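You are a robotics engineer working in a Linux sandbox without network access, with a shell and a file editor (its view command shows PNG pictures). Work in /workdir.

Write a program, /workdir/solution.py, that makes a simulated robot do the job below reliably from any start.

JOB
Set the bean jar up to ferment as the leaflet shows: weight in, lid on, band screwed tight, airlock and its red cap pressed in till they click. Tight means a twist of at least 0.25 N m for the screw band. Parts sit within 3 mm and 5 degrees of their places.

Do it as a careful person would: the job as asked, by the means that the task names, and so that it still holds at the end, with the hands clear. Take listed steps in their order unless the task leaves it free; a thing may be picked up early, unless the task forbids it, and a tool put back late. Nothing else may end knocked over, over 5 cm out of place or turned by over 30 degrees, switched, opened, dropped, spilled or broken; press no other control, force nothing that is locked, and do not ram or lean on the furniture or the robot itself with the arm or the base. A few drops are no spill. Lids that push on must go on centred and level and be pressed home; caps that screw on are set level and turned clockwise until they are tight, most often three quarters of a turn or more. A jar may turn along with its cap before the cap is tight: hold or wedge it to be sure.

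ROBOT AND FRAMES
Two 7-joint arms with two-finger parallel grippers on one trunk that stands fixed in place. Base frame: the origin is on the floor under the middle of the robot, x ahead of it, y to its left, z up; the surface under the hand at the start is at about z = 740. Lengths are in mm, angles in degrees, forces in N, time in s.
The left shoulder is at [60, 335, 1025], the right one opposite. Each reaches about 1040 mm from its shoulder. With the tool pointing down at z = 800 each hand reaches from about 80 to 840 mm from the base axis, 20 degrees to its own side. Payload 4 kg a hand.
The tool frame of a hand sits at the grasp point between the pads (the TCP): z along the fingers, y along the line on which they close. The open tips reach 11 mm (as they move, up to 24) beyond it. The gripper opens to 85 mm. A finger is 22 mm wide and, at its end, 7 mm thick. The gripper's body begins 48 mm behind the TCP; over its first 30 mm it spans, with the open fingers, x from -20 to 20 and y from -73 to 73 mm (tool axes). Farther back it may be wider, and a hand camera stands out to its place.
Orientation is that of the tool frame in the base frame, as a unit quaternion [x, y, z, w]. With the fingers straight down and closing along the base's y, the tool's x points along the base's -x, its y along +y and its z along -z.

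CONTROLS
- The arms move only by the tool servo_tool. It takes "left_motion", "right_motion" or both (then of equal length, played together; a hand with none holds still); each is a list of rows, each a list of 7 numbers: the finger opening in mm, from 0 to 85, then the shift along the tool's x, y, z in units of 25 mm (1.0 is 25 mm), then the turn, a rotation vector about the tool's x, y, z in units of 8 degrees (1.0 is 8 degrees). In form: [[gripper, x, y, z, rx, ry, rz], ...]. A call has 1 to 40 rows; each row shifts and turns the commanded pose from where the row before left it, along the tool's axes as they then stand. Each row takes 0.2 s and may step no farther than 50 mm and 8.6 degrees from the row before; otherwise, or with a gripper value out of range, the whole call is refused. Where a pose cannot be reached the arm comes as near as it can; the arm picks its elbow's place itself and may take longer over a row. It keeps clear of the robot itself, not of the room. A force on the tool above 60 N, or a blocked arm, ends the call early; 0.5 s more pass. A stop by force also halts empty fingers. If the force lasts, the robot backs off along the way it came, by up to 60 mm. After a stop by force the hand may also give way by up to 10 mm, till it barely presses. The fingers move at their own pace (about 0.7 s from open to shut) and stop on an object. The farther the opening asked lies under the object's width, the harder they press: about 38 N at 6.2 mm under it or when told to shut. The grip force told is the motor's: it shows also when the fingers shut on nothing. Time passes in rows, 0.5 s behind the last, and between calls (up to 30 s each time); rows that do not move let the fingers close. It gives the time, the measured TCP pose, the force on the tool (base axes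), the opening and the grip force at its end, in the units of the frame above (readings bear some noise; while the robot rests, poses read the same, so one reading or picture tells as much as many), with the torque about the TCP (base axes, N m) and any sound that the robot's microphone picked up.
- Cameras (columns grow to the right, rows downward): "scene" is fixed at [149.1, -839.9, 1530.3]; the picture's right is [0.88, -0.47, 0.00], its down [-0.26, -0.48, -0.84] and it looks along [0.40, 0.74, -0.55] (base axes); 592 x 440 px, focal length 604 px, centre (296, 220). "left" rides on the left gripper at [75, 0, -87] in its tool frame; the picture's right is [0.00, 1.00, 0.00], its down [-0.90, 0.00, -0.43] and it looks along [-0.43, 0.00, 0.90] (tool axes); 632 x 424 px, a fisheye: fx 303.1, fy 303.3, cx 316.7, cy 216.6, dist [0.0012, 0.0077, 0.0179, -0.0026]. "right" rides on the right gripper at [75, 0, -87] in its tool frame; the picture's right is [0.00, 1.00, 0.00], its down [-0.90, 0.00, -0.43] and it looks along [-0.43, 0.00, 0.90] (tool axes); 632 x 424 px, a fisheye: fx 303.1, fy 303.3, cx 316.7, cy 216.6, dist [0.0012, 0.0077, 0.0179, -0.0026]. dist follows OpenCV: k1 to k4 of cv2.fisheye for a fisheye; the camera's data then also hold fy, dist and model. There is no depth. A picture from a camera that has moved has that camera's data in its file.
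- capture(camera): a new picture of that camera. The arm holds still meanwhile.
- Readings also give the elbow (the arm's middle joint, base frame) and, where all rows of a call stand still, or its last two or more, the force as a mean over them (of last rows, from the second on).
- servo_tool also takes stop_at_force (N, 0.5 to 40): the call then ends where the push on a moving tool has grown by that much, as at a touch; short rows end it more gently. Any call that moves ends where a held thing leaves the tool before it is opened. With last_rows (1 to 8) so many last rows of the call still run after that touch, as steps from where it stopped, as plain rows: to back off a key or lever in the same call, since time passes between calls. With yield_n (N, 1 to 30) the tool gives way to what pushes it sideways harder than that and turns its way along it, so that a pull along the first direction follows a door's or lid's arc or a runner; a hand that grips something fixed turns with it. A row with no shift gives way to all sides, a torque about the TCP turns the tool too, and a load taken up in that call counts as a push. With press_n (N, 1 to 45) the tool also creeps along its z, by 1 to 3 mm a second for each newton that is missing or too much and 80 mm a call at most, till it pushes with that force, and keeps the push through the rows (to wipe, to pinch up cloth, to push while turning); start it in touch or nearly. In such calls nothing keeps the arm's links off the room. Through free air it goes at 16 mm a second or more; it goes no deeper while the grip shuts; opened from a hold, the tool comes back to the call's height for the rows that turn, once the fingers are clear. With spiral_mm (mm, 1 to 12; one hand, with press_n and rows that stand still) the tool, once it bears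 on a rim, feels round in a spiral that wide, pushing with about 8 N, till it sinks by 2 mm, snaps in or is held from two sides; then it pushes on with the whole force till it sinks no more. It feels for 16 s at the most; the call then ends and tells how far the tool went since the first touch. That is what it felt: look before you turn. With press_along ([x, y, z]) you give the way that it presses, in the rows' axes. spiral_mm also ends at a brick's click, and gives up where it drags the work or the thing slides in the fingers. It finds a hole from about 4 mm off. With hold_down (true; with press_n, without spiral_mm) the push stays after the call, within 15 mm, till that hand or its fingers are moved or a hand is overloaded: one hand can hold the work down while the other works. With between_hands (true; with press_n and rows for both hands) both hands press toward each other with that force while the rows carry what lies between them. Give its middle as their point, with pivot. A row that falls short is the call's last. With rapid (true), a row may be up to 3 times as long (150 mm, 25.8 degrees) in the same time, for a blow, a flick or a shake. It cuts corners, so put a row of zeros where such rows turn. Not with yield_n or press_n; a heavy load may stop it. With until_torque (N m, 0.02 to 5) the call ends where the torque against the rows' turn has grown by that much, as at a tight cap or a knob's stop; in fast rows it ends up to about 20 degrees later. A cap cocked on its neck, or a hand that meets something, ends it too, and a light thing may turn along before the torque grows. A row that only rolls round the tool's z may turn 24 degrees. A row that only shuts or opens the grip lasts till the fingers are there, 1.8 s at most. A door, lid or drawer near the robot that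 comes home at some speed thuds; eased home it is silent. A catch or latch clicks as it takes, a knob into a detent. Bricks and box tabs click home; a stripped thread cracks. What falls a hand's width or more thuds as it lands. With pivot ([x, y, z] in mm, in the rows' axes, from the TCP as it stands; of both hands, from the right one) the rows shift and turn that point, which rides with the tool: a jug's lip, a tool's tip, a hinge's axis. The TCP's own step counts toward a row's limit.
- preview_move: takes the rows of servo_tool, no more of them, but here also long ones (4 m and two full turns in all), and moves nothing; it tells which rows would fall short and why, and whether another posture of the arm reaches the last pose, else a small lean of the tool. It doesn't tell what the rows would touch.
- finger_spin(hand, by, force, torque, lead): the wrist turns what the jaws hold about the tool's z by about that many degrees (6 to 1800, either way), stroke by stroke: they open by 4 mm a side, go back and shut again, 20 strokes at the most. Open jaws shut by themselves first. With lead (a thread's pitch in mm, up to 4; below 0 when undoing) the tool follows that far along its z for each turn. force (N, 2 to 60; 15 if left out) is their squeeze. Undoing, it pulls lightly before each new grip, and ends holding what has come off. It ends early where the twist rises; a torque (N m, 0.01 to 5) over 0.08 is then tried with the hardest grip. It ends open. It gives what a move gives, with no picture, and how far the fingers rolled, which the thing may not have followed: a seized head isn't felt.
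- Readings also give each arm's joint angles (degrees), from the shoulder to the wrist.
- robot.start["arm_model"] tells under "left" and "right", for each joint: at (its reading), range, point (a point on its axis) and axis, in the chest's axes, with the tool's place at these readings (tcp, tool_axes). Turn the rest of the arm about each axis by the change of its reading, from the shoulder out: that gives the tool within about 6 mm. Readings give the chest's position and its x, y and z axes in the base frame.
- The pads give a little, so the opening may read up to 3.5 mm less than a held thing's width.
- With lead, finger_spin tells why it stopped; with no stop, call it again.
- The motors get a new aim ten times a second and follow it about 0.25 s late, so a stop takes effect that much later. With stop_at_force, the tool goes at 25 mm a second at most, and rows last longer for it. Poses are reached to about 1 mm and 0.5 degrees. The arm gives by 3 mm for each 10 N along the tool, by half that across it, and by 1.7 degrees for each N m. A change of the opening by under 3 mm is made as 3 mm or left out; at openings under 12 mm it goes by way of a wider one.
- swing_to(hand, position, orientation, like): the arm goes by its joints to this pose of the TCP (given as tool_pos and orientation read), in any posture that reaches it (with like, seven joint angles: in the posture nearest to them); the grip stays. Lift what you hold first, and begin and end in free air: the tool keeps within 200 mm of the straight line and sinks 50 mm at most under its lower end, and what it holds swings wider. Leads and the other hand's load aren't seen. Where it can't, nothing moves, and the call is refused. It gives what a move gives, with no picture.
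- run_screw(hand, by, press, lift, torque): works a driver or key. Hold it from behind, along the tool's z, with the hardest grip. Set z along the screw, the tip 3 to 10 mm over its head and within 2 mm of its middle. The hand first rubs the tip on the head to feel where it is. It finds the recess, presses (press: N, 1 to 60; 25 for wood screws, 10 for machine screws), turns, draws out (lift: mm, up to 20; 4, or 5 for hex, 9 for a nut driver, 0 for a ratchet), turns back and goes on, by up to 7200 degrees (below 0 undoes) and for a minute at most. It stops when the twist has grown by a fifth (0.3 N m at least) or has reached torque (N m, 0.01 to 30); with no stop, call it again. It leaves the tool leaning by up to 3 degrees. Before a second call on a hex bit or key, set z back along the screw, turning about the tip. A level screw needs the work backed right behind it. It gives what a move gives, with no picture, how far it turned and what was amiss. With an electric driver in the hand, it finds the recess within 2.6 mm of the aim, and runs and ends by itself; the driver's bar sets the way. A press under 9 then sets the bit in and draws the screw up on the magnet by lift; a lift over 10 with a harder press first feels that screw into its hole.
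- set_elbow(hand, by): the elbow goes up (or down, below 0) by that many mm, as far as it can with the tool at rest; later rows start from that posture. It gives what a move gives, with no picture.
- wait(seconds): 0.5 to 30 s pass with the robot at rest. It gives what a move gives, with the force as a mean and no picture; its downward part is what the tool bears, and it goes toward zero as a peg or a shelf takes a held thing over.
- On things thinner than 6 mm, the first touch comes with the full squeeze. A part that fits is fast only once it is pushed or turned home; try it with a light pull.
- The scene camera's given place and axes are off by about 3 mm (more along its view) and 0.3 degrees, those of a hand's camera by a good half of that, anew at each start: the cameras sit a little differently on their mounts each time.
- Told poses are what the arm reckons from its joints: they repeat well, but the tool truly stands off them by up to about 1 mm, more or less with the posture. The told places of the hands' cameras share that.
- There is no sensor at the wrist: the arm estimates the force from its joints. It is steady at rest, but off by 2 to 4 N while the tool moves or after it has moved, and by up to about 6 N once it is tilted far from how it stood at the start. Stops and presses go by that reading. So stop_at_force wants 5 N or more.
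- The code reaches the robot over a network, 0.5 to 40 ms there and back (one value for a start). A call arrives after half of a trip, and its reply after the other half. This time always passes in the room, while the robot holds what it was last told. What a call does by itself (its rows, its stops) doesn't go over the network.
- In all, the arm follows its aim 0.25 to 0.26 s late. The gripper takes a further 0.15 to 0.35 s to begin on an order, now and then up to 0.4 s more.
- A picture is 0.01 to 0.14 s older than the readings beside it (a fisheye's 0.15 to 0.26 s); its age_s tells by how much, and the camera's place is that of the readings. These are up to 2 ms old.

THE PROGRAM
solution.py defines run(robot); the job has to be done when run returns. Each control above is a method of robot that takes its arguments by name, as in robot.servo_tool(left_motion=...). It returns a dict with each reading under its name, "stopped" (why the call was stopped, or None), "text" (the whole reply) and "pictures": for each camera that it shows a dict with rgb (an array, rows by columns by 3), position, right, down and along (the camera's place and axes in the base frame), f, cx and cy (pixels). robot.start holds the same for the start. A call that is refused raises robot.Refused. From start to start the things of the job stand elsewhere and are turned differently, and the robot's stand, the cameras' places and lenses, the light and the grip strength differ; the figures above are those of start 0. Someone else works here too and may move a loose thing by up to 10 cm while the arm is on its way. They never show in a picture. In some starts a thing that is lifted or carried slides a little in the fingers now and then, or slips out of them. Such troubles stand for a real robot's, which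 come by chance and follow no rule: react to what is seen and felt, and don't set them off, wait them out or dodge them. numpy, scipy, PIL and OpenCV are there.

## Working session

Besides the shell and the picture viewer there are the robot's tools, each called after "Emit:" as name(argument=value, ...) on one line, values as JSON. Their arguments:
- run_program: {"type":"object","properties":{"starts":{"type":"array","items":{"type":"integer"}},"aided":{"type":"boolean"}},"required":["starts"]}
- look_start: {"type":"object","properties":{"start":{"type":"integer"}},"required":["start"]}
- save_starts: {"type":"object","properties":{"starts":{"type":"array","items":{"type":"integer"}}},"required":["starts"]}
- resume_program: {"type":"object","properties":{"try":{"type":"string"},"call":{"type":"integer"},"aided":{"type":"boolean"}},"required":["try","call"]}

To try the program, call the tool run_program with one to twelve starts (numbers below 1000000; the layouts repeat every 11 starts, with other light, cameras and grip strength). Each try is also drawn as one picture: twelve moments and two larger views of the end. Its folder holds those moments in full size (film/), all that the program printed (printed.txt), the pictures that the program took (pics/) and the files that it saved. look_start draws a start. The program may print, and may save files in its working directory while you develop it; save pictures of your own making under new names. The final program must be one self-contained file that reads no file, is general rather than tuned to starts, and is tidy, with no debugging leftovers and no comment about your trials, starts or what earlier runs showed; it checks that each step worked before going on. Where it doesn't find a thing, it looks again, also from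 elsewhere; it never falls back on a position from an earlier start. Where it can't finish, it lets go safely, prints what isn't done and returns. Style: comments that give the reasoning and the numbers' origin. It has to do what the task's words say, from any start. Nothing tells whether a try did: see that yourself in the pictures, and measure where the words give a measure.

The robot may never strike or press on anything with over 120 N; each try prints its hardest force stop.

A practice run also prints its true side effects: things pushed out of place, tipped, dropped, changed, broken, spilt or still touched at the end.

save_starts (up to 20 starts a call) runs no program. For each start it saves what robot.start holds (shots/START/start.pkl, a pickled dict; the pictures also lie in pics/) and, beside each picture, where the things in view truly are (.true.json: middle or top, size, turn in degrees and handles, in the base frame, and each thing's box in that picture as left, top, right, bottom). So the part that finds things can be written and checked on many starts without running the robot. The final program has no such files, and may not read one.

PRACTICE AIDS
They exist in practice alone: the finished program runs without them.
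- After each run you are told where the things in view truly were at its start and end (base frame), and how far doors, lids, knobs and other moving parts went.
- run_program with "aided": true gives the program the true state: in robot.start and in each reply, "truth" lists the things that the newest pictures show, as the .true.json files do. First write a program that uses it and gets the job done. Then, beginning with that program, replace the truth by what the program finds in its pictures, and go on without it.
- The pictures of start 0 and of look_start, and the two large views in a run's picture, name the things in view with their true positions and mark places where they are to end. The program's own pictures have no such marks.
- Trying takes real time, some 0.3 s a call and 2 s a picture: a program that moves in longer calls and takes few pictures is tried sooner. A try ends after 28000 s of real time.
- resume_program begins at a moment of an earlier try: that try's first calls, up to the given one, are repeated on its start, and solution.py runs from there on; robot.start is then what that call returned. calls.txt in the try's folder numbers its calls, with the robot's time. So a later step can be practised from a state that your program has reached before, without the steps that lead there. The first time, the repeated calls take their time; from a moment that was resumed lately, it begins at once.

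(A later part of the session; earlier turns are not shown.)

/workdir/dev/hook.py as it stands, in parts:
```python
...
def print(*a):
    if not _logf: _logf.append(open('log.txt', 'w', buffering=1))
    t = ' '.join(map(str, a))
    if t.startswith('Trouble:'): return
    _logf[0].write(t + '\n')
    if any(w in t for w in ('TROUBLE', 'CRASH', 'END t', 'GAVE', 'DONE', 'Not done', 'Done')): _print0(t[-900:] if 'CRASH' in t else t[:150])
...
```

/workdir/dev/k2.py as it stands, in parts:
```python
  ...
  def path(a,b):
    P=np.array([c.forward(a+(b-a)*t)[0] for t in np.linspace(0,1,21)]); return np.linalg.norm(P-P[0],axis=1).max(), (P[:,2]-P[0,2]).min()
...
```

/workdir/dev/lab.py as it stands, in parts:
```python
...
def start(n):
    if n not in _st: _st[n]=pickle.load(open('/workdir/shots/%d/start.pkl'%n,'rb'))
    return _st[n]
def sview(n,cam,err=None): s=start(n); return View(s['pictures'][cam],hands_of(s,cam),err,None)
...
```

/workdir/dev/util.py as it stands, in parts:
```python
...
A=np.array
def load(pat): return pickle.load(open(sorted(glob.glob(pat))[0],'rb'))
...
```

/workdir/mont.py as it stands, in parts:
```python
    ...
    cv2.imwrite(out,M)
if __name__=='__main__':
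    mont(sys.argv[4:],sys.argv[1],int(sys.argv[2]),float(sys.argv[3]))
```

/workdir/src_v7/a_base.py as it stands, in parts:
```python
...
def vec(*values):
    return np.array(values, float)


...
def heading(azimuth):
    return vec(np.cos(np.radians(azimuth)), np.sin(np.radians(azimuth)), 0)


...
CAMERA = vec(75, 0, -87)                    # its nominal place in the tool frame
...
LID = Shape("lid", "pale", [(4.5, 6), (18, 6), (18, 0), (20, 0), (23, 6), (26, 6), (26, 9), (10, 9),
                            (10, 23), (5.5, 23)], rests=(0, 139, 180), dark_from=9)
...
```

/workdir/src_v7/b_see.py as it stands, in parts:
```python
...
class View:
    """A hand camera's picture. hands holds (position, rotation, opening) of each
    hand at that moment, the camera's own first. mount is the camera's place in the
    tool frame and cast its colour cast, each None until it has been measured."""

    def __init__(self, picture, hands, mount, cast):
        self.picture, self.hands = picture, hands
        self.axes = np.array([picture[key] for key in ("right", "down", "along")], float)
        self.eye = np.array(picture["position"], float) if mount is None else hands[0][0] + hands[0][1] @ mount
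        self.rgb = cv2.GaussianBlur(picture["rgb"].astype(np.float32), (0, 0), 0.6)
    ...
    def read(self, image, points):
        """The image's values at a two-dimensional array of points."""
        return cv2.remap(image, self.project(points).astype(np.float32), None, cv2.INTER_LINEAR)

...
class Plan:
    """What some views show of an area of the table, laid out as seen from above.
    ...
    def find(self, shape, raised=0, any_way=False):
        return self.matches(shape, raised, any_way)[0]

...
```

Emit:
run_program(starts=[111,112,113,114,115,116,117,118,119,120,121,122])

```text
start 111: the program ran to its end; ended at 514 s after 354 calls; force stops 0; side effects: none; picture: runs/053_start111/film.png
truly, at the start (base frame, mm): bean jar middle [657.0, -66.0, 807.0], turned -110.0 degrees; pickle weight middle [725.0, 83.0, 761.0], turned -40.0 degrees; vented lid middle [785.0, 191.0, 759.0], turned 16.0 degrees; screw band middle [577.0, 122.0, 757.0], turned 121.0 degrees; airlock middle [648.0, -342.0, 764.0], turned 165.0 degrees; airlock cap middle [740.0, -255.0, 755.0], turned 86.0 degrees; pale green peg board middle [654.0, -258.0, 754.0], turned -102.0 degrees
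truly, at the end (base frame, mm): bean jar middle [656.0, -68.0, 807.0], turned -119.0 degrees; pickle weight middle [655.0, -69.0, 855.0], turned -40.0 degrees; vented lid middle [656.0, -68.0, 880.0], turned 7.0 degrees; screw band middle [656.0, -68.0, 871.0], turned -72.0 degrees; airlock middle [656.0, -68.0, 920.0], turned -100.0 degrees; airlock cap middle [656.0, -68.0, 964.0], turned 75.0 degrees; pale green peg board middle [654.0, -258.0, 754.0], turned -102.0 degrees; pale green board middle [689.0, 114.0, 744.0], turned -93.0 degrees
Done: the jar is set up to ferment.

start 112: the program ran to its end; ended at 745 s after 549 calls; force stops 0; side effects: none; picture: runs/053_start112/film.png
truly, at the start (base frame, mm): bean jar middle [729.0, -91.0, 807.0], turned -74.0 degrees; pickle weight middle [770.0, 90.0, 761.0], turned -16.0 degrees; vented lid middle [627.0, 19.0, 756.0], turned -161.0 degrees; screw band middle [669.0, 142.0, 757.0], turned 18.0 degrees; airlock middle [743.0, -195.0, 764.0], turned -109.0 degrees; airlock cap middle [708.0, -350.0, 755.0], turned 172.0 degrees; pale green board middle [746.0, 110.0, 744.0], turned -90.0 degrees
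truly, at the end (base frame, mm): bean jar middle [730.0, -89.0, 807.0], turned -74.0 degrees; pickle weight middle [730.0, -89.0, 855.0], turned -14.0 degrees; vented lid middle [627.0, 19.0, 756.0], turned -161.0 degrees; screw band middle [669.0, 142.0, 757.0], turned 18.0 degrees; airlock middle [743.0, -195.0, 764.0], turned -109.0 degrees; airlock cap middle [708.0, -350.0, 755.0], turned 172.0 degrees; pale green peg board middle [730.0, -272.0, 754.0], turned -94.0 degrees; pale green board middle [746.0, 110.0, 744.0], turned -90.0 degrees
Trouble: the lid is not made out anywhere.
Trouble: the lid is not made out anywhere.
Trouble: the lid is not made out anywhere.
Trouble: the lid is not made out anywhere.
Trouble: the lid is not made out anywhere.
Trouble: the lid is not made out anywhere.
Trouble: the lid is not made out anywhere.
Trouble: the lid is not made out anywhere.
Not done: put the lid on, screw the band on tight, clear the way for the airlock, press the airlock in, press the red cap on.

start 113: the program ran to its end; ended at 536 s after 361 calls; force stops 0; side effects: none; picture: runs/053_start113/film.png
truly, at the start (base frame, mm): bean jar middle [675.0, -84.0, 807.0], turned -100.0 degrees; pickle weight middle [702.0, 57.0, 761.0], turned -118.0 degrees; vented lid middle [761.0, 174.0, 759.0], turned -16.0 degrees; screw band middle [581.0, 15.0, 755.0], turned -164.0 degrees; airlock middle [677.0, -331.0, 764.0], turned 150.0 degrees; airlock cap middle [600.0, -197.0, 755.0], turned 26.0 degrees; pale green board middle [697.0, 91.0, 744.0], turned -92.0 degrees
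truly, at the end (base frame, mm): bean jar middle [674.0, -82.0, 807.0], turned -101.0 degrees; pickle weight middle [675.0, -82.0, 855.0], turned -122.0 degrees; vented lid middle [675.0, -82.0, 880.0], turned -35.0 degrees; screw band middle [674.0, -82.0, 871.0], turned -35.0 degrees; airlock middle [675.0, -82.0, 920.0], turned -86.0 degrees; airlock cap middle [675.0, -82.0, 964.0], turned 14.0 degrees; pale green peg board middle [647.0, -281.0, 754.0], turned -97.0 degrees; pale green board middle [697.0, 91.0, 744.0], turned -92.0 degrees
Trouble: the airlock slipped out of the fingers.
Done: the jar is set up to ferment.

start 114: the program ran to its end; ended at 576 s after 397 calls; force stops 0; side effects: none; picture: runs/053_start114/film.png
truly, at the start (base frame, mm): bean jar middle [661.0, -13.0, 807.0], turned -105.0 degrees; pickle weight middle [766.0, 251.0, 761.0], turned 171.0 degrees; vented lid middle [582.0, 176.0, 759.0], turned 99.0 degrees; screw band middle [727.0, 125.0, 757.0], turned 172.0 degrees; airlock middle [710.0, -279.0, 764.0], turned 137.0 degrees; airlock cap middle [793.0, -138.0, 752.0], turned -126.0 degrees; pale green board middle [680.0, 164.0, 744.0], turned -79.0 degrees; pale green peg board middle [676.0, -231.0, 754.0], turned -96.0 degrees
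truly, at the end (base frame, mm): bean jar middle [661.0, -20.0, 807.0], turned -104.0 degrees; pickle weight middle [661.0, -20.0, 855.0], turned 174.0 degrees; vented lid middle [661.0, -19.0, 880.0], turned 110.0 degrees; screw band middle [661.0, -20.0, 871.0], turned -18.0 degrees; airlock middle [661.0, -19.0, 920.0], turned -110.0 degrees; airlock cap middle [661.0, -19.0, 964.0], turned -68.0 degrees; pale green peg board middle [676.0, -231.0, 754.0], turned -96.0 degrees; pale green board middle [680.0, 164.0, 744.0], turned -79.0 degrees
Done: the jar is set up to ferment.

start 115: the program ran to its end; ended at 561 s after 379 calls; force stops 0; side effects: none; picture: runs/053_start115/film.png
truly, at the start (base frame, mm): bean jar middle [710.0, -114.0, 807.0], turned -80.0 degrees; pickle weight middle [864.0, 28.0, 759.0], turned -165.0 degrees; vented lid middle [710.0, 179.0, 759.0], turned 178.0 degrees; screw band middle [682.0, 24.0, 757.0], turned -164.0 degrees; airlock middle [711.0, -376.0, 764.0], turned 42.0 degrees; airlock cap middle [781.0, -325.0, 755.0], turned 180.0 degrees; pale green peg board middle [742.0, -282.0, 754.0], turned -89.0 degrees; pale green board middle [746.0, 110.0, 744.0], turned -90.0 degrees
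truly, at the end (base frame, mm): bean jar middle [710.0, -114.0, 807.0], turned -80.0 degrees; pickle weight middle [711.0, -114.0, 855.0], turned 103.0 degrees; vented lid middle [711.0, -114.0, 880.0], turned 171.0 degrees; screw band middle [710.0, -114.0, 871.0], turned 21.0 degrees; airlock middle [711.0, -114.0, 920.0], turned -110.0 degrees; airlock cap middle [711.0, -114.0, 964.0], turned 179.0 degrees; pale green peg board middle [742.0, -282.0, 754.0], turned -89.0 degrees; pale green board middle [746.0, 110.0, 744.0], turned -90.0 degrees
Done: the jar is set up to ferment.

start 116: the program ran to its end; ended at 470 s after 320 calls; force stops 0; side effects: none; picture: runs/053_start116/film.png
truly, at the start (base frame, mm): bean jar middle [660.0, -59.0, 807.0], turned -81.0 degrees; pickle weight middle [616.0, 89.0, 761.0], turned -116.0 degrees; vented lid middle [758.0, 255.0, 759.0], turned 121.0 degrees; screw band middle [604.0, 188.0, 757.0], turned -15.0 degrees; airlock middle [646.0, -342.0, 764.0], turned 5.0 degrees; airlock cap middle [607.0, -228.0, 755.0], turned 135.0 degrees; pale green board middle [689.0, 171.0, 744.0], turned -93.0 degrees
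truly, at the end (base frame, mm): bean jar middle [661.0, -58.0, 807.0], turned -81.0 degrees; pickle weight middle [660.0, -59.0, 855.0], turned -117.0 degrees; vented lid middle [660.0, -58.0, 880.0], turned 111.0 degrees; screw band middle [661.0, -58.0, 871.0], turned 161.0 degrees; airlock middle [660.0, -58.0, 920.0], turned -99.0 degrees; airlock cap middle [660.0, -58.0, 964.0], turned 155.0 degrees; pale green peg board middle [696.0, -240.0, 754.0], turned -90.0 degrees; pale green board middle [689.0, 171.0, 744.0], turned -93.0 degrees
Trouble: the right arm did not get where it was sent.
Done: the jar is set up to ferment.

start 117: the program ran to its end; ended at 538 s after 352 calls; force stops 0; side effects: none; picture: runs/053_start117/film.png
truly, at the start (base frame, mm): bean jar middle [711.0, 39.0, 807.0], turned -110.0 degrees; pickle weight middle [845.0, 107.0, 758.0], turned -99.0 degrees; vented lid middle [707.0, 261.0, 759.0], turned 72.0 degrees; screw band middle [655.0, 170.0, 757.0], turned -171.0 degrees; airlock middle [706.0, -253.0, 764.0], turned 56.0 degrees; airlock cap middle [625.0, -151.0, 753.0], turned -80.0 degrees; pale green board middle [727.0, 203.0, 744.0], turned -86.0 degrees
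truly, at the end (base frame, mm): bean jar middle [712.0, 39.0, 807.0], turned -110.0 degrees; pickle weight middle [712.0, 40.0, 855.0], turned -177.0 degrees; vented lid middle [712.0, 39.0, 880.0], turned 52.0 degrees; screw band middle [712.0, 39.0, 871.0], turned 1.0 degrees; airlock middle [712.0, 39.0, 920.0], turned -111.0 degrees; airlock cap middle [712.0, 39.0, 964.0], turned -81.0 degrees; pale green board middle [727.0, 203.0, 744.0], turned -86.0 degrees; pale green peg board middle [746.0, -190.0, 754.0], turned -90.0 degrees
Done: the jar is set up to ferment.

start 118: the program ran to its end; ended at 517 s after 355 calls; force stops 0; side effects: none; picture: runs/053_start118/film.png
truly, at the start (base frame, mm): bean jar middle [677.0, -80.0, 807.0], turned -83.0 degrees; pickle weight middle [707.0, 84.0, 761.0], turned 102.0 degrees; vented lid middle [785.0, 209.0, 759.0], turned 65.0 degrees; screw band middle [583.0, 75.0, 755.0], turned -46.0 degrees; airlock middle [651.0, -363.0, 764.0], turned -16.0 degrees; airlock cap middle [713.0, -303.0, 755.0], turned -138.0 degrees; pale green peg board middle [689.0, -265.0, 754.0], turned -96.0 degrees
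truly, at the end (base frame, mm): bean jar middle [677.0, -80.0, 807.0], turned -83.0 degrees; pickle weight middle [677.0, -78.0, 855.0], turned 102.0 degrees; vented lid middle [677.0, -79.0, 880.0], turned 56.0 degrees; screw band middle [677.0, -80.0, 871.0], turned 99.0 degrees; airlock middle [677.0, -79.0, 921.0], turned -97.0 degrees; airlock cap middle [678.0, -79.0, 964.0], turned -156.0 degrees; pale green peg board middle [689.0, -265.0, 754.0], turned -96.0 degrees; pale green board middle [698.0, 146.0, 744.0], turned -91.0 degrees
Trouble: the red cap is no longer where it was.
Done: the jar is set up to ferment.

start 119: the program ran to its end; ended at 545 s after 373 calls; force stops 1, the hardest at 60 N; side effects: none; picture: runs/053_start119/film.png
truly, at the start (base frame, mm): bean jar middle [690.0, -15.0, 807.0], turned -83.0 degrees; pickle weight middle [704.0, 149.0, 761.0], turned -20.0 degrees; vented lid middle [732.0, 269.0, 759.0], turned 105.0 degrees; screw band middle [604.0, 129.0, 757.0], turned -35.0 degrees; airlock middle [575.0, -249.0, 764.0], turned 36.0 degrees; airlock cap middle [662.0, -168.0, 755.0], turned -97.0 degrees; pale green board middle [664.0, 195.0, 744.0], turned -78.0 degrees
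truly, at the end (base frame, mm): bean jar middle [690.0, -14.0, 807.0], turned -83.0 degrees; pickle weight middle [690.0, -15.0, 855.0], turned -21.0 degrees; vented lid middle [691.0, -14.0, 880.0], turned 91.0 degrees; screw band middle [690.0, -14.0, 871.0], turned 140.0 degrees; airlock middle [691.0, -14.0, 920.0], turned -109.0 degrees; airlock cap middle [691.0, -14.0, 964.0], turned -116.0 degrees; pale green board middle [664.0, 195.0, 744.0], turned -78.0 degrees; pale green peg board middle [681.0, -252.0, 754.0], turned -97.0 degrees
Done: the jar is set up to ferment.

start 120: the program ran to its end; ended at 639 s after 426 calls; force stops 0; side effects: none; picture: runs/053_start120/film.png
truly, at the start (base frame, mm): bean jar middle [723.0, -169.0, 807.0], turned -66.0 degrees; pickle weight middle [623.0, 40.0, 758.0], turned 5.0 degrees; vented lid middle [740.0, 145.0, 759.0], turned -100.0 degrees; screw band middle [765.0, -12.0, 757.0], turned -171.0 degrees; airlock middle [716.0, -359.0, 764.0], turned 43.0 degrees; airlock cap middle [695.0, -267.0, 755.0], turned -155.0 degrees
truly, at the end (base frame, mm): bean jar middle [724.0, -169.0, 807.0], turned -65.0 degrees; pickle weight middle [725.0, -169.0, 855.0], turned 4.0 degrees; vented lid middle [724.0, -169.0, 880.0], turned -101.0 degrees; screw band middle [724.0, -169.0, 871.0], turned -64.0 degrees; airlock middle [724.0, -169.0, 920.0], turned 146.0 degrees; airlock cap middle [724.0, -169.0, 964.0], turned -165.0 degrees; pale green peg board middle [743.0, -339.0, 754.0], turned -89.0 degrees
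Trouble: the weight slipped out of the fingers.
Trouble: the airlock is no longer where it was.
Trouble: the airlock slipped out of the fingers.
Done: the jar is set up to ferment.

start 121: the program ran to its end; ended at 581 s after 391 calls; force stops 0; side effects: none; picture: runs/053_start121/film.png
truly, at the start (base frame, mm): bean jar middle [660.0, -24.0, 807.0], turned -70.0 degrees; pickle weight middle [619.0, 216.0, 761.0], turned -174.0 degrees; vented lid middle [674.0, 282.0, 759.0], turned 83.0 degrees; screw band middle [584.0, 119.0, 755.0], turned -170.0 degrees; airlock middle [653.0, -143.0, 764.0], turned -107.0 degrees; airlock cap middle [732.0, -229.0, 755.0], turned -171.0 degrees
truly, at the end (base frame, mm): bean jar middle [661.0, -23.0, 807.0], turned -66.0 degrees; pickle weight middle [661.0, -24.0, 855.0], turned 175.0 degrees; vented lid middle [661.0, -23.0, 880.0], turned 78.0 degrees; screw band middle [661.0, -23.0, 871.0], turned 15.0 degrees; airlock middle [661.0, -23.0, 920.0], turned 104.0 degrees; airlock cap middle [661.0, -23.0, 964.0], turned 169.0 degrees; pale green peg board middle [685.0, -196.0, 754.0], turned -95.0 degrees; pale green board middle [698.0, 182.0, 744.0], turned -99.0 degrees
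Trouble: the airlock slipped out of the fingers.
Done: the jar is set up to ferment.

start 122: the program ran to its end; ended at 505 s after 340 calls; force stops 0; side effects: none; picture: runs/053_start122/film.png
truly, at the start (base frame, mm): bean jar middle [657.0, -66.0, 807.0], turned -110.0 degrees; pickle weight middle [725.0, 83.0, 761.0], turned -40.0 degrees; vented lid middle [785.0, 191.0, 759.0], turned 16.0 degrees; screw band middle [577.0, 122.0, 757.0], turned 121.0 degrees; airlock middle [648.0, -342.0, 764.0], turned 165.0 degrees; airlock cap middle [740.0, -255.0, 755.0], turned 86.0 degrees; pale green peg board middle [654.0, -258.0, 754.0], turned -102.0 degrees; pale green board middle [689.0, 114.0, 744.0], turned -93.0 degrees
truly, at the end (base frame, mm): bean jar middle [658.0, -65.0, 807.0], turned -110.0 degrees; pickle weight middle [659.0, -65.0, 855.0], turned -40.0 degrees; vented lid middle [658.0, -65.0, 880.0], turned -2.0 degrees; screw band middle [658.0, -65.0, 871.0], turned -84.0 degrees; airlock middle [658.0, -65.0, 920.0], turned -98.0 degrees; airlock cap middle [658.0, -65.0, 964.0], turned 76.0 degrees; pale green peg board middle [654.0, -258.0, 754.0], turned -102.0 degrees; pale green board middle [689.0, 114.0, 744.0], turned -93.0 degrees
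Done: the jar is set up to ferment.
```

```bash
cd /workdir && ls runs/053_start112/pics | grep png | tr '\n' ' ' | cut -c1-900; echo; python3 - <<'E'
import cv2,glob,numpy as np
F=sorted(glob.glob('/workdir/runs/053_start112/pics/*left.png'))
print(len(F))
sel=[F[i] for i in (0,1,9,10,11,12,13,14) if i<len(F)]
ims=[]
for f in sel:
    im=np.ascontiguousarray(cv2.imread(f)[:,90:540]); cv2.putText(im,f.split('/')[-1],(4,14),0,.45,(0,255,0),1); ims.append(im)
cv2.imwrite('/workdir/view/d.png',np.vstack([np.hstack(ims[:4]),np.hstack(ims[4:8])]))
E
```

```text
000_left.png 000_right.png 000_scene.png 004_left.png 008_right.png 013_right.png 017_right.png 026_right.png 029_right.png 033_right.png 036_right.png 045_right.png 053_right.png 057_right.png 060_right.png 064_right.png 070_left.png 073_left.png 079_left.png 083_left.png 087_left.png 091_left.png 102_left.png 105_left.png 108_left.png 112_left.png 115_left.png 119_left.png 122_left.png 126_left.png 129_left.png 132_left.png 136_left.png 139_left.png 153_left.png 156_left.png 160_left.png 163_left.png 166_left.png 170_left.png 173_left.png 176_left.png 180_left.png 183_left.png 186_left.png 189_left.png 193_left.png 196_left.png 199_left.png 202_left.png 210_left.png 213_left.png 216_left.png 220_left.png 223_left.png 226_left.png 230_left.png 233_left.png 236_left.png 239_left.png 243_left.png 246_left.png 249_left.png 252_left.png 256_left.png 259_left.png 262_left.png 265_left.png 26

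136
```

View /workdir/view/d.png

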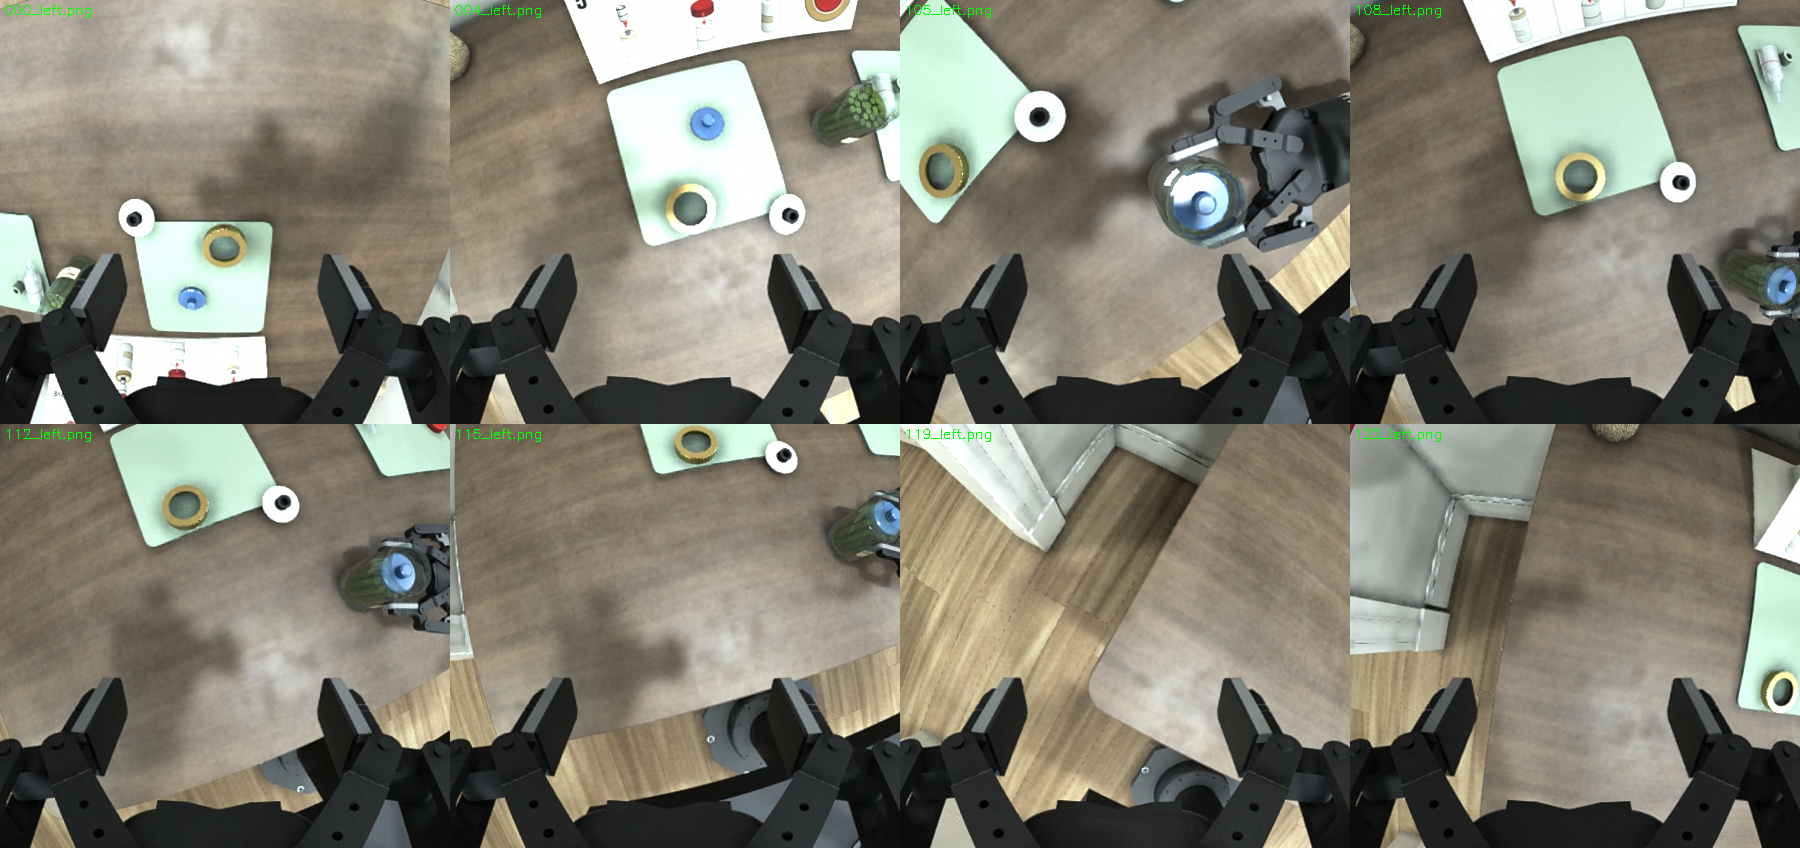

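```bash
cd /workdir/dev && ls ../shots | wc -l; ls ../shots | sort -n | tail -3 | tr '\n' ' '; cat ../runs/053_start112/pics/004_left.json | cut -c1-600; echo; cat > t22.py <<'E'
from lab import *
import json,os
def pview(run,name,cast=None):
    d=json.load(open('/workdir/runs/%s/pics/%s.json'%(run,name))); d['rgb']=cv2.imread('/workdir/runs/%s/pics/%s.png'%(run,name))[...,::-1].copy()
    C=A([[0,1,0],[-0.9,0,-0.43],[-0.43,0,0.9]]); C=Rot.from_matrix(C.T).as_matrix().T
    R=A([d['right'],d['down'],d['along']]).T@C
    hands=[(A(d['position'])-R@CAMERA,R,85),(vec(0,-900,2000),np.eye(3),85)]
    return View(d,hands,None,cast)
if __name__=='__main__':
    v0=pview('053_start112','000_left'); print('cast',np.exp(v0.cast))
    for n in ('000_left','004_left','108_left','112_left'):
        v=pview('053_start112',n,v0.cast)
        P=vec(627,19,754)+A([[17*heading(a) for a in range(0,360,60)]])
        rgb=v.read(v.rgb,P)[0].mean(0); log=np.log(rgb+4)-v.cast
        print(n,'lid rgb',rgb,'red %.2f blue %.2f'%(log[0]-log[1],log[2]-log[1]),'pale',v.read(v.colours['pale'],P).mean(),'find',Plan([v]).find(LID))
    # all saved starts: the table's colour and what clipped white would read as
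    rows=[]
    for s in sorted(map(int,os.listdir('/workdir/shots'))):
        for cam in ('left','right'):
            v=sview(s,cam); log=np.log(259)-v.cast; rows.append((s,cam[0],np.exp(v.cast[1]),log[0]-log[1],log[2]-log[1],(v.picture['rgb'].min(2)>250).mean()))
    R=A([r[2:] for r in rows]); print('table green, white red, white blue, clipped share: percentiles'); print(np.percentile(R,[0,2,10,50,90,98,100],axis=0))
    print([(r[0],r[1],int(r[2]),round(float(r[3]),2),round(float(r[4]),2)) for r in sorted(rows,key=lambda r:-r[2])[:14]])
E
python3 t22.py
```

```text
41
38 39 46 {"position": [669.2, 162.1, 1131.1], "right": [-0.2743, -0.9616, -0.0004], "down": [-0.9616, 0.2743, 0.0061], "along": [-0.0057, 0.002, -1.0], "f": 303.1, "cx": 316.7, "cy": 216.6, "fy": 303.3, "dist": [0.0012, 0.0077, 0.0179, -0.0026], "model": "fisheye", "age_s": 0.179}

cast [166.18 157.67 140.54]
000_left lid rgb [251.78 252.46 252.68] red -0.06 blue 0.12 pale 0.011071661 find Fit(centre=array([ 632.5, -330. ,  759.5]), axis=array([0., 0., 1.]), support=0.4699591100215912, merit=-inf)
004_left lid rgb [253.72 253.87 253.58] red -0.05 blue 0.11 pale 0.0 find Fit(centre=array([ 717.5, -245. ,  759.5]), axis=array([0., 0., 1.]), support=0.3341671824455261, merit=-inf)
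108_left lid rgb [253.87 254.29 254.23] red -0.05 blue 0.11 pale 0.00014642793 find Fit(centre=array([ 767.5, -202.5,  759.5]), axis=array([0., 0., 1.]), support=0.5230239033699036, merit=-inf)
112_left lid rgb [254.03 254.44 254.43] red -0.05 blue 0.11 pale 0.0 find Fit(centre=array([ 385. , -287.5,  759.5]), axis=array([0., 0., 1.]), support=0.44357284903526306, merit=-inf)
table green, white red, white blue, clipped share: percentiles
[[ 67.6   -0.27   0.07   0.  ]
 [ 72.68  -0.27   0.09   0.  ]
 [ 78.47  -0.24   0.13   0.  ]
 [ 89.34  -0.2    0.18   0.  ]
 [104.98  -0.16   0.23   0.  ]
 [110.02  -0.13   0.25   0.01]
 [113.64  -0.04   0.26   0.01]]
[(20, 'r', 113, -0.2, 0.18), (38, 'r', 110, -0.27, 0.24), (30, 'l', 109, -0.19, 0.09), (14, 'r', 109, -0.2, 0.16), (29, 'r', 108, -0.15, 0.14), (11, 'r', 105, -0.18, 0.17), (39, 'l', 105, -0.16, 0.08), (17, 'l', 105, -0.18, 0.2), (38, 'l', 105, -0.26, 0.24), (9, 'r', 104, -0.16, 0.13), (35, 'r', 104, -0.22, 0.22), (39, 'r', 104, -0.18, 0.14), (32, 'r', 101, -0.2, 0.2), (6, 'r', 101, -0.18, 0.15)]
```

Emit:
save_starts(starts=[112,1001,1002,1003,1004,1005,1006,1007,1008,1009,1010,1011,1012,1013,1014,1015,1016,1017,1018,1019])

```text
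shots/112: start.pkl, pics/000_scene.true.json, pics/000_right.true.json, pics/000_left.true.json
shots/1001: start.pkl, pics/000_scene.true.json, pics/000_right.true.json, pics/000_left.true.json
shots/1002: start.pkl, pics/000_scene.true.json, pics/000_right.true.json, pics/000_left.true.json
shots/1003: start.pkl, pics/000_scene.true.json, pics/000_right.true.json, pics/000_left.true.json
shots/1004: start.pkl, pics/000_scene.true.json, pics/000_right.true.json, pics/000_left.true.json
shots/1005: start.pkl, pics/000_scene.true.json, pics/000_right.true.json, pics/000_left.true.json
shots/1006: start.pkl, pics/000_scene.true.json, pics/000_right.true.json, pics/000_left.true.json
shots/1007: start.pkl, pics/000_scene.true.json, pics/000_right.true.json, pics/000_left.true.json
shots/1008: start.pkl, pics/000_scene.true.json, pics/000_right.true.json, pics/000_left.true.json
shots/1009: start.pkl, pics/000_scene.true.json, pics/000_right.true.json, pics/000_left.true.json
shots/1010: start.pkl, pics/000_scene.true.json, pics/000_right.true.json, pics/000_left.true.json
shots/1011: start.pkl, pics/000_scene.true.json, pics/000_right.true.json, pics/000_left.true.json
shots/1012: start.pkl, pics/000_scene.true.json, pics/000_right.true.json, pics/000_left.true.json
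shots/1013: start.pkl, pics/000_scene.true.json, pics/000_right.true.json, pics/000_left.true.json
shots/1014: start.pkl, pics/000_scene.true.json, pics/000_right.true.json, pics/000_left.true.json
shots/1015: start.pkl, pics/000_scene.true.json, pics/000_right.true.json, pics/000_left.true.json
shots/1016: start.pkl, pics/000_scene.true.json, pics/000_right.true.json, pics/000_left.true.json
shots/1017: start.pkl, pics/000_scene.true.json, pics/000_right.true.json, pics/000_left.true.json
shots/1018: start.pkl, pics/000_scene.true.json, pics/000_right.true.json, pics/000_left.true.json
shots/1019: start.pkl, pics/000_scene.true.json, pics/000_right.true.json, pics/000_left.true.json
```

```bash
cd /workdir; du -sh shots/1001 runs; ls shots/1001 shots/1001/pics; df -h . | tail -1
```

```text
3.3M	shots/1001
6.2G	runs
shots/1001:
pics
start.pkl

shots/1001/pics:
000_left.json
000_left.png
000_left.true.json
000_right.json
000_right.png
000_right.true.json
000_scene.json
000_scene.png
000_scene.true.json
/dev/vda        252G  7.8G   74G  10% /
```

Emit:
save_starts(starts=[1020,1021,1022,1023,1024,1025,1026,1027,1028,1029,1030,1031,1032,1033,1034,1035,1036,1037,1038,1039])

```text
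shots/1020: start.pkl, pics/000_scene.true.json, pics/000_right.true.json, pics/000_left.true.json
shots/1021: start.pkl, pics/000_scene.true.json, pics/000_right.true.json, pics/000_left.true.json
shots/1022: start.pkl, pics/000_scene.true.json, pics/000_right.true.json, pics/000_left.true.json
shots/1023: start.pkl, pics/000_scene.true.json, pics/000_right.true.json, pics/000_left.true.json
shots/1024: start.pkl, pics/000_scene.true.json, pics/000_right.true.json, pics/000_left.true.json
shots/1025: start.pkl, pics/000_scene.true.json, pics/000_right.true.json, pics/000_left.true.json
shots/1026: start.pkl, pics/000_scene.true.json, pics/000_right.true.json, pics/000_left.true.json
shots/1027: start.pkl, pics/000_scene.true.json, pics/000_right.true.json, pics/000_left.true.json
shots/1028: start.pkl, pics/000_scene.true.json, pics/000_right.true.json, pics/000_left.true.json
shots/1029: start.pkl, pics/000_scene.true.json, pics/000_right.true.json, pics/000_left.true.json
shots/1030: start.pkl, pics/000_scene.true.json, pics/000_right.true.json, pics/000_left.true.json
shots/1031: start.pkl, pics/000_scene.true.json, pics/000_right.true.json, pics/000_left.true.json
shots/1032: start.pkl, pics/000_scene.true.json, pics/000_right.true.json, pics/000_left.true.json
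shots/1033: start.pkl, pics/000_scene.true.json, pics/000_right.true.json, pics/000_left.true.json
shots/1034: start.pkl, pics/000_scene.true.json, pics/000_right.true.json, pics/000_left.true.json
shots/1035: start.pkl, pics/000_scene.true.json, pics/000_right.true.json, pics/000_left.true.json
shots/1036: start.pkl, pics/000_scene.true.json, pics/000_right.true.json, pics/000_left.true.json
shots/1037: start.pkl, pics/000_scene.true.json, pics/000_right.true.json, pics/000_left.true.json
shots/1038: start.pkl, pics/000_scene.true.json, pics/000_right.true.json, pics/000_left.true.json
shots/1039: start.pkl, pics/000_scene.true.json, pics/000_right.true.json, pics/000_left.true.json
```

Emit:
save_starts(starts=[1040,1041,1042,1043,1044,1045,1046,1047,1048,1049,1050,1051,1052,1053,1054,1055,1056,1057,1058,1059])

```text
shots/1040: start.pkl, pics/000_scene.true.json, pics/000_right.true.json, pics/000_left.true.json
shots/1041: start.pkl, pics/000_scene.true.json, pics/000_right.true.json, pics/000_left.true.json
shots/1042: start.pkl, pics/000_scene.true.json, pics/000_right.true.json, pics/000_left.true.json
shots/1043: start.pkl, pics/000_scene.true.json, pics/000_right.true.json, pics/000_left.true.json
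shots/1044: start.pkl, pics/000_scene.true.json, pics/000_right.true.json, pics/000_left.true.json
shots/1045: start.pkl, pics/000_scene.true.json, pics/000_right.true.json, pics/000_left.true.json
shots/1046: start.pkl, pics/000_scene.true.json, pics/000_right.true.json, pics/000_left.true.json
shots/1047: start.pkl, pics/000_scene.true.json, pics/000_right.true.json, pics/000_left.true.json
shots/1048: start.pkl, pics/000_scene.true.json, pics/000_right.true.json, pics/000_left.true.json
shots/1049: start.pkl, pics/000_scene.true.json, pics/000_right.true.json, pics/000_left.true.json
shots/1050: start.pkl, pics/000_scene.true.json, pics/000_right.true.json, pics/000_left.true.json
shots/1051: start.pkl, pics/000_scene.true.json, pics/000_right.true.json, pics/000_left.true.json
shots/1052: start.pkl, pics/000_scene.true.json, pics/000_right.true.json, pics/000_left.true.json
shots/1053: start.pkl, pics/000_scene.true.json, pics/000_right.true.json, pics/000_left.true.json
shots/1054: start.pkl, pics/000_scene.true.json, pics/000_right.true.json, pics/000_left.true.json
shots/1055: start.pkl, pics/000_scene.true.json, pics/000_right.true.json, pics/000_left.true.json
shots/1056: start.pkl, pics/000_scene.true.json, pics/000_right.true.json, pics/000_left.true.json
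shots/1057: start.pkl, pics/000_scene.true.json, pics/000_right.true.json, pics/000_left.true.json
shots/1058: start.pkl, pics/000_scene.true.json, pics/000_right.true.json, pics/000_left.true.json
shots/1059: start.pkl, pics/000_scene.true.json, pics/000_right.true.json, pics/000_left.true.json
```

Emit:
save_starts(starts=[1060,1061,1062,1063,1064,1065,1066,1067,1068,1069,1070,1071,1072,1073,1074,1075,1076,1077,1078,1079])

```text
shots/1060: start.pkl, pics/000_scene.true.json, pics/000_right.true.json, pics/000_left.true.json
shots/1061: start.pkl, pics/000_scene.true.json, pics/000_right.true.json, pics/000_left.true.json
shots/1062: start.pkl, pics/000_scene.true.json, pics/000_right.true.json, pics/000_left.true.json
shots/1063: start.pkl, pics/000_scene.true.json, pics/000_right.true.json, pics/000_left.true.json
shots/1064: start.pkl, pics/000_scene.true.json, pics/000_right.true.json, pics/000_left.true.json
shots/1065: start.pkl, pics/000_scene.true.json, pics/000_right.true.json, pics/000_left.true.json
shots/1066: start.pkl, pics/000_scene.true.json, pics/000_right.true.json, pics/000_left.true.json
shots/1067: start.pkl, pics/000_scene.true.json, pics/000_right.true.json, pics/000_left.true.json
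shots/1068: start.pkl, pics/000_scene.true.json, pics/000_right.true.json, pics/000_left.true.json
shots/1069: start.pkl, pics/000_scene.true.json, pics/000_right.true.json, pics/000_left.true.json
shots/1070: start.pkl, pics/000_scene.true.json, pics/000_right.true.json, pics/000_left.true.json
shots/1071: start.pkl, pics/000_scene.true.json, pics/000_right.true.json, pics/000_left.true.json
shots/1072: start.pkl, pics/000_scene.true.json, pics/000_right.true.json, pics/000_left.true.json
shots/1073: start.pkl, pics/000_scene.true.json, pics/000_right.true.json, pics/000_left.true.json
shots/1074: start.pkl, pics/000_scene.true.json, pics/000_right.true.json, pics/000_left.true.json
shots/1075: start.pkl, pics/000_scene.true.json, pics/000_right.true.json, pics/000_left.true.json
shots/1076: start.pkl, pics/000_scene.true.json, pics/000_right.true.json, pics/000_left.true.json
shots/1077: start.pkl, pics/000_scene.true.json, pics/000_right.true.json, pics/000_left.true.json
shots/1078: start.pkl, pics/000_scene.true.json, pics/000_right.true.json, pics/000_left.true.json
shots/1079: start.pkl, pics/000_scene.true.json, pics/000_right.true.json, pics/000_left.true.json
```

Emit:
save_starts(starts=[1080,1081,1082,1083,1084,1085,1086,1087,1088,1089,1090,1091,1092,1093,1094,1095,1096,1097,1098,1099])

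```text
shots/1080: start.pkl, pics/000_scene.true.json, pics/000_right.true.json, pics/000_left.true.json
shots/1081: start.pkl, pics/000_scene.true.json, pics/000_right.true.json, pics/000_left.true.json
shots/1082: start.pkl, pics/000_scene.true.json, pics/000_right.true.json, pics/000_left.true.json
shots/1083: start.pkl, pics/000_scene.true.json, pics/000_right.true.json, pics/000_left.true.json
shots/1084: start.pkl, pics/000_scene.true.json, pics/000_right.true.json, pics/000_left.true.json
shots/1085: start.pkl, pics/000_scene.true.json, pics/000_right.true.json, pics/000_left.true.json
shots/1086: start.pkl, pics/000_scene.true.json, pics/000_right.true.json, pics/000_left.true.json
shots/1087: start.pkl, pics/000_scene.true.json, pics/000_right.true.json, pics/000_left.true.json
shots/1088: start.pkl, pics/000_scene.true.json, pics/000_right.true.json, pics/000_left.true.json
shots/1089: start.pkl, pics/000_scene.true.json, pics/000_right.true.json, pics/000_left.true.json
shots/1090: start.pkl, pics/000_scene.true.json, pics/000_right.true.json, pics/000_left.true.json
shots/1091: start.pkl, pics/000_scene.true.json, pics/000_right.true.json, pics/000_left.true.json
shots/1092: start.pkl, pics/000_scene.true.json, pics/000_right.true.json, pics/000_left.true.json
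shots/1093: start.pkl, pics/000_scene.true.json, pics/000_right.true.json, pics/000_left.true.json
shots/1094: start.pkl, pics/000_scene.true.json, pics/000_right.true.json, pics/000_left.true.json
shots/1095: start.pkl, pics/000_scene.true.json, pics/000_right.true.json, pics/000_left.true.json
shots/1096: start.pkl, pics/000_scene.true.json, pics/000_right.true.json, pics/000_left.true.json
shots/1097: start.pkl, pics/000_scene.true.json, pics/000_right.true.json, pics/000_left.true.json
shots/1098: start.pkl, pics/000_scene.true.json, pics/000_right.true.json, pics/000_left.true.json
shots/1099: start.pkl, pics/000_scene.true.json, pics/000_right.true.json, pics/000_left.true.json
```

```bash
cd /workdir/dev && cat > t23.py <<'E'
# the table's colour in every start seen so far
from lab import *
import os
from multiprocessing import Pool
def one(s):
    out=[]
    for cam in ('left','right'):
        v=sview(s,cam); out.append((s,cam[0],v.cast,(v.picture['rgb'].max(2)>250).mean()))
    return out
if __name__=='__main__':
    rows={}
    with Pool(8) as p:
        for o in p.map(one,sorted(map(int,os.listdir('/workdir/shots')))):
            for s,c,cast,cl in o: rows[s,c]=cast
    for d in glob.glob('/workdir/runs/0*_start*'):
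        s=int(d.split('start')[-1])
        for n in (0,1):
            if (s,'lr'[n]) not in rows and os.path.exists(d+'/v%03d.pkl'%n):
                try: q=pickle.load(open(d+'/v%03d.pkl'%n,'rb'))
                except Exception: continue
                if q.get('cast') is not None and len(q['cast'])==3: rows[s,q['side'][0]]=q['cast']
    K=list(rows); R=A([[np.exp(c[1]),c[0]-c[1],c[2]-c[1]] for c in rows.values()]); print(len(K))
    print(np.percentile(R,[0,1,5,50,95,99,100],axis=0).T)
    for j,nm in enumerate(('green','r-g','b-g')):
        o=np.argsort(R[:,j])
        print(nm,'low ',' '.join('%d%s:%.2f'%(*K[i],R[i,j]) for i in o[:7])); print(nm,'high',' '.join('%d%s:%.2f'%(*K[i],R[i,j]) for i in o[::-1][:9]))
E
OMP_NUM_THREADS=1 python3 t23.py
```

```text
394
[[ 58.29  64.74  70.29  86.57 109.7  120.18 157.65]
 [  0.04   0.1    0.13   0.2    0.26   0.29   0.35]
 [ -0.31  -0.26  -0.24  -0.18  -0.11  -0.08  -0.06]]
green low  1011l:58.29 86r:63.68 92r:64.00 1099l:64.39 1064r:64.76 1069r:64.79 1010r:64.92
green high 112l:157.65 1045l:126.76 1016r:123.34 1084r:122.15 1015l:120.03 47l:117.17 91l:115.30 1005r:114.39 1046r:113.73
r-g low  37r:0.04 112l:0.05 1023r:0.10 61l:0.10 61r:0.10 55r:0.11 1090l:0.11
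r-g high 1091l:0.35 1050r:0.29 82l:0.29 1087r:0.29 1074r:0.29 1050l:0.29 54l:0.28 1020l:0.28 1008l:0.28
b-g low  1008l:-0.31 1091l:-0.28 1001l:-0.28 1050l:-0.27 1020r:-0.26 1020l:-0.26 7r:-0.26
b-g high 1084l:-0.06 1090l:-0.07 37r:-0.07 39l:-0.08 1045l:-0.08 78l:-0.08 30l:-0.09 1023r:-0.09 57l:-0.10
```

```bash
cd /workdir/dev && cat > t24.py <<'E'
from lab import *
ims=[]
for k in sys.argv[1:]:
    v=sview(int(k[:-1]),'left' if k[-1]=='l' else 'right'); im=np.ascontiguousarray(v.picture['rgb'][60:424,90:540,::-1]); cv2.putText(im,k,(4,18),0,.7,(0,255,0),2); ims.append(cv2.resize(im,None,fx=.72,fy=.72,interpolation=cv2.INTER_AREA))
cv2.imwrite('/workdir/view/d.png',np.vstack([np.hstack(ims[i:i+5]) for i in range(0,len(ims),5)]))
E
python3 t24.py 112l 112r 1045l 1016r 1084r 1084l 37r 1090l 1023r 1015l 1011l 1091l 1008l 1050r 1099l
```

```text
(no output)
```

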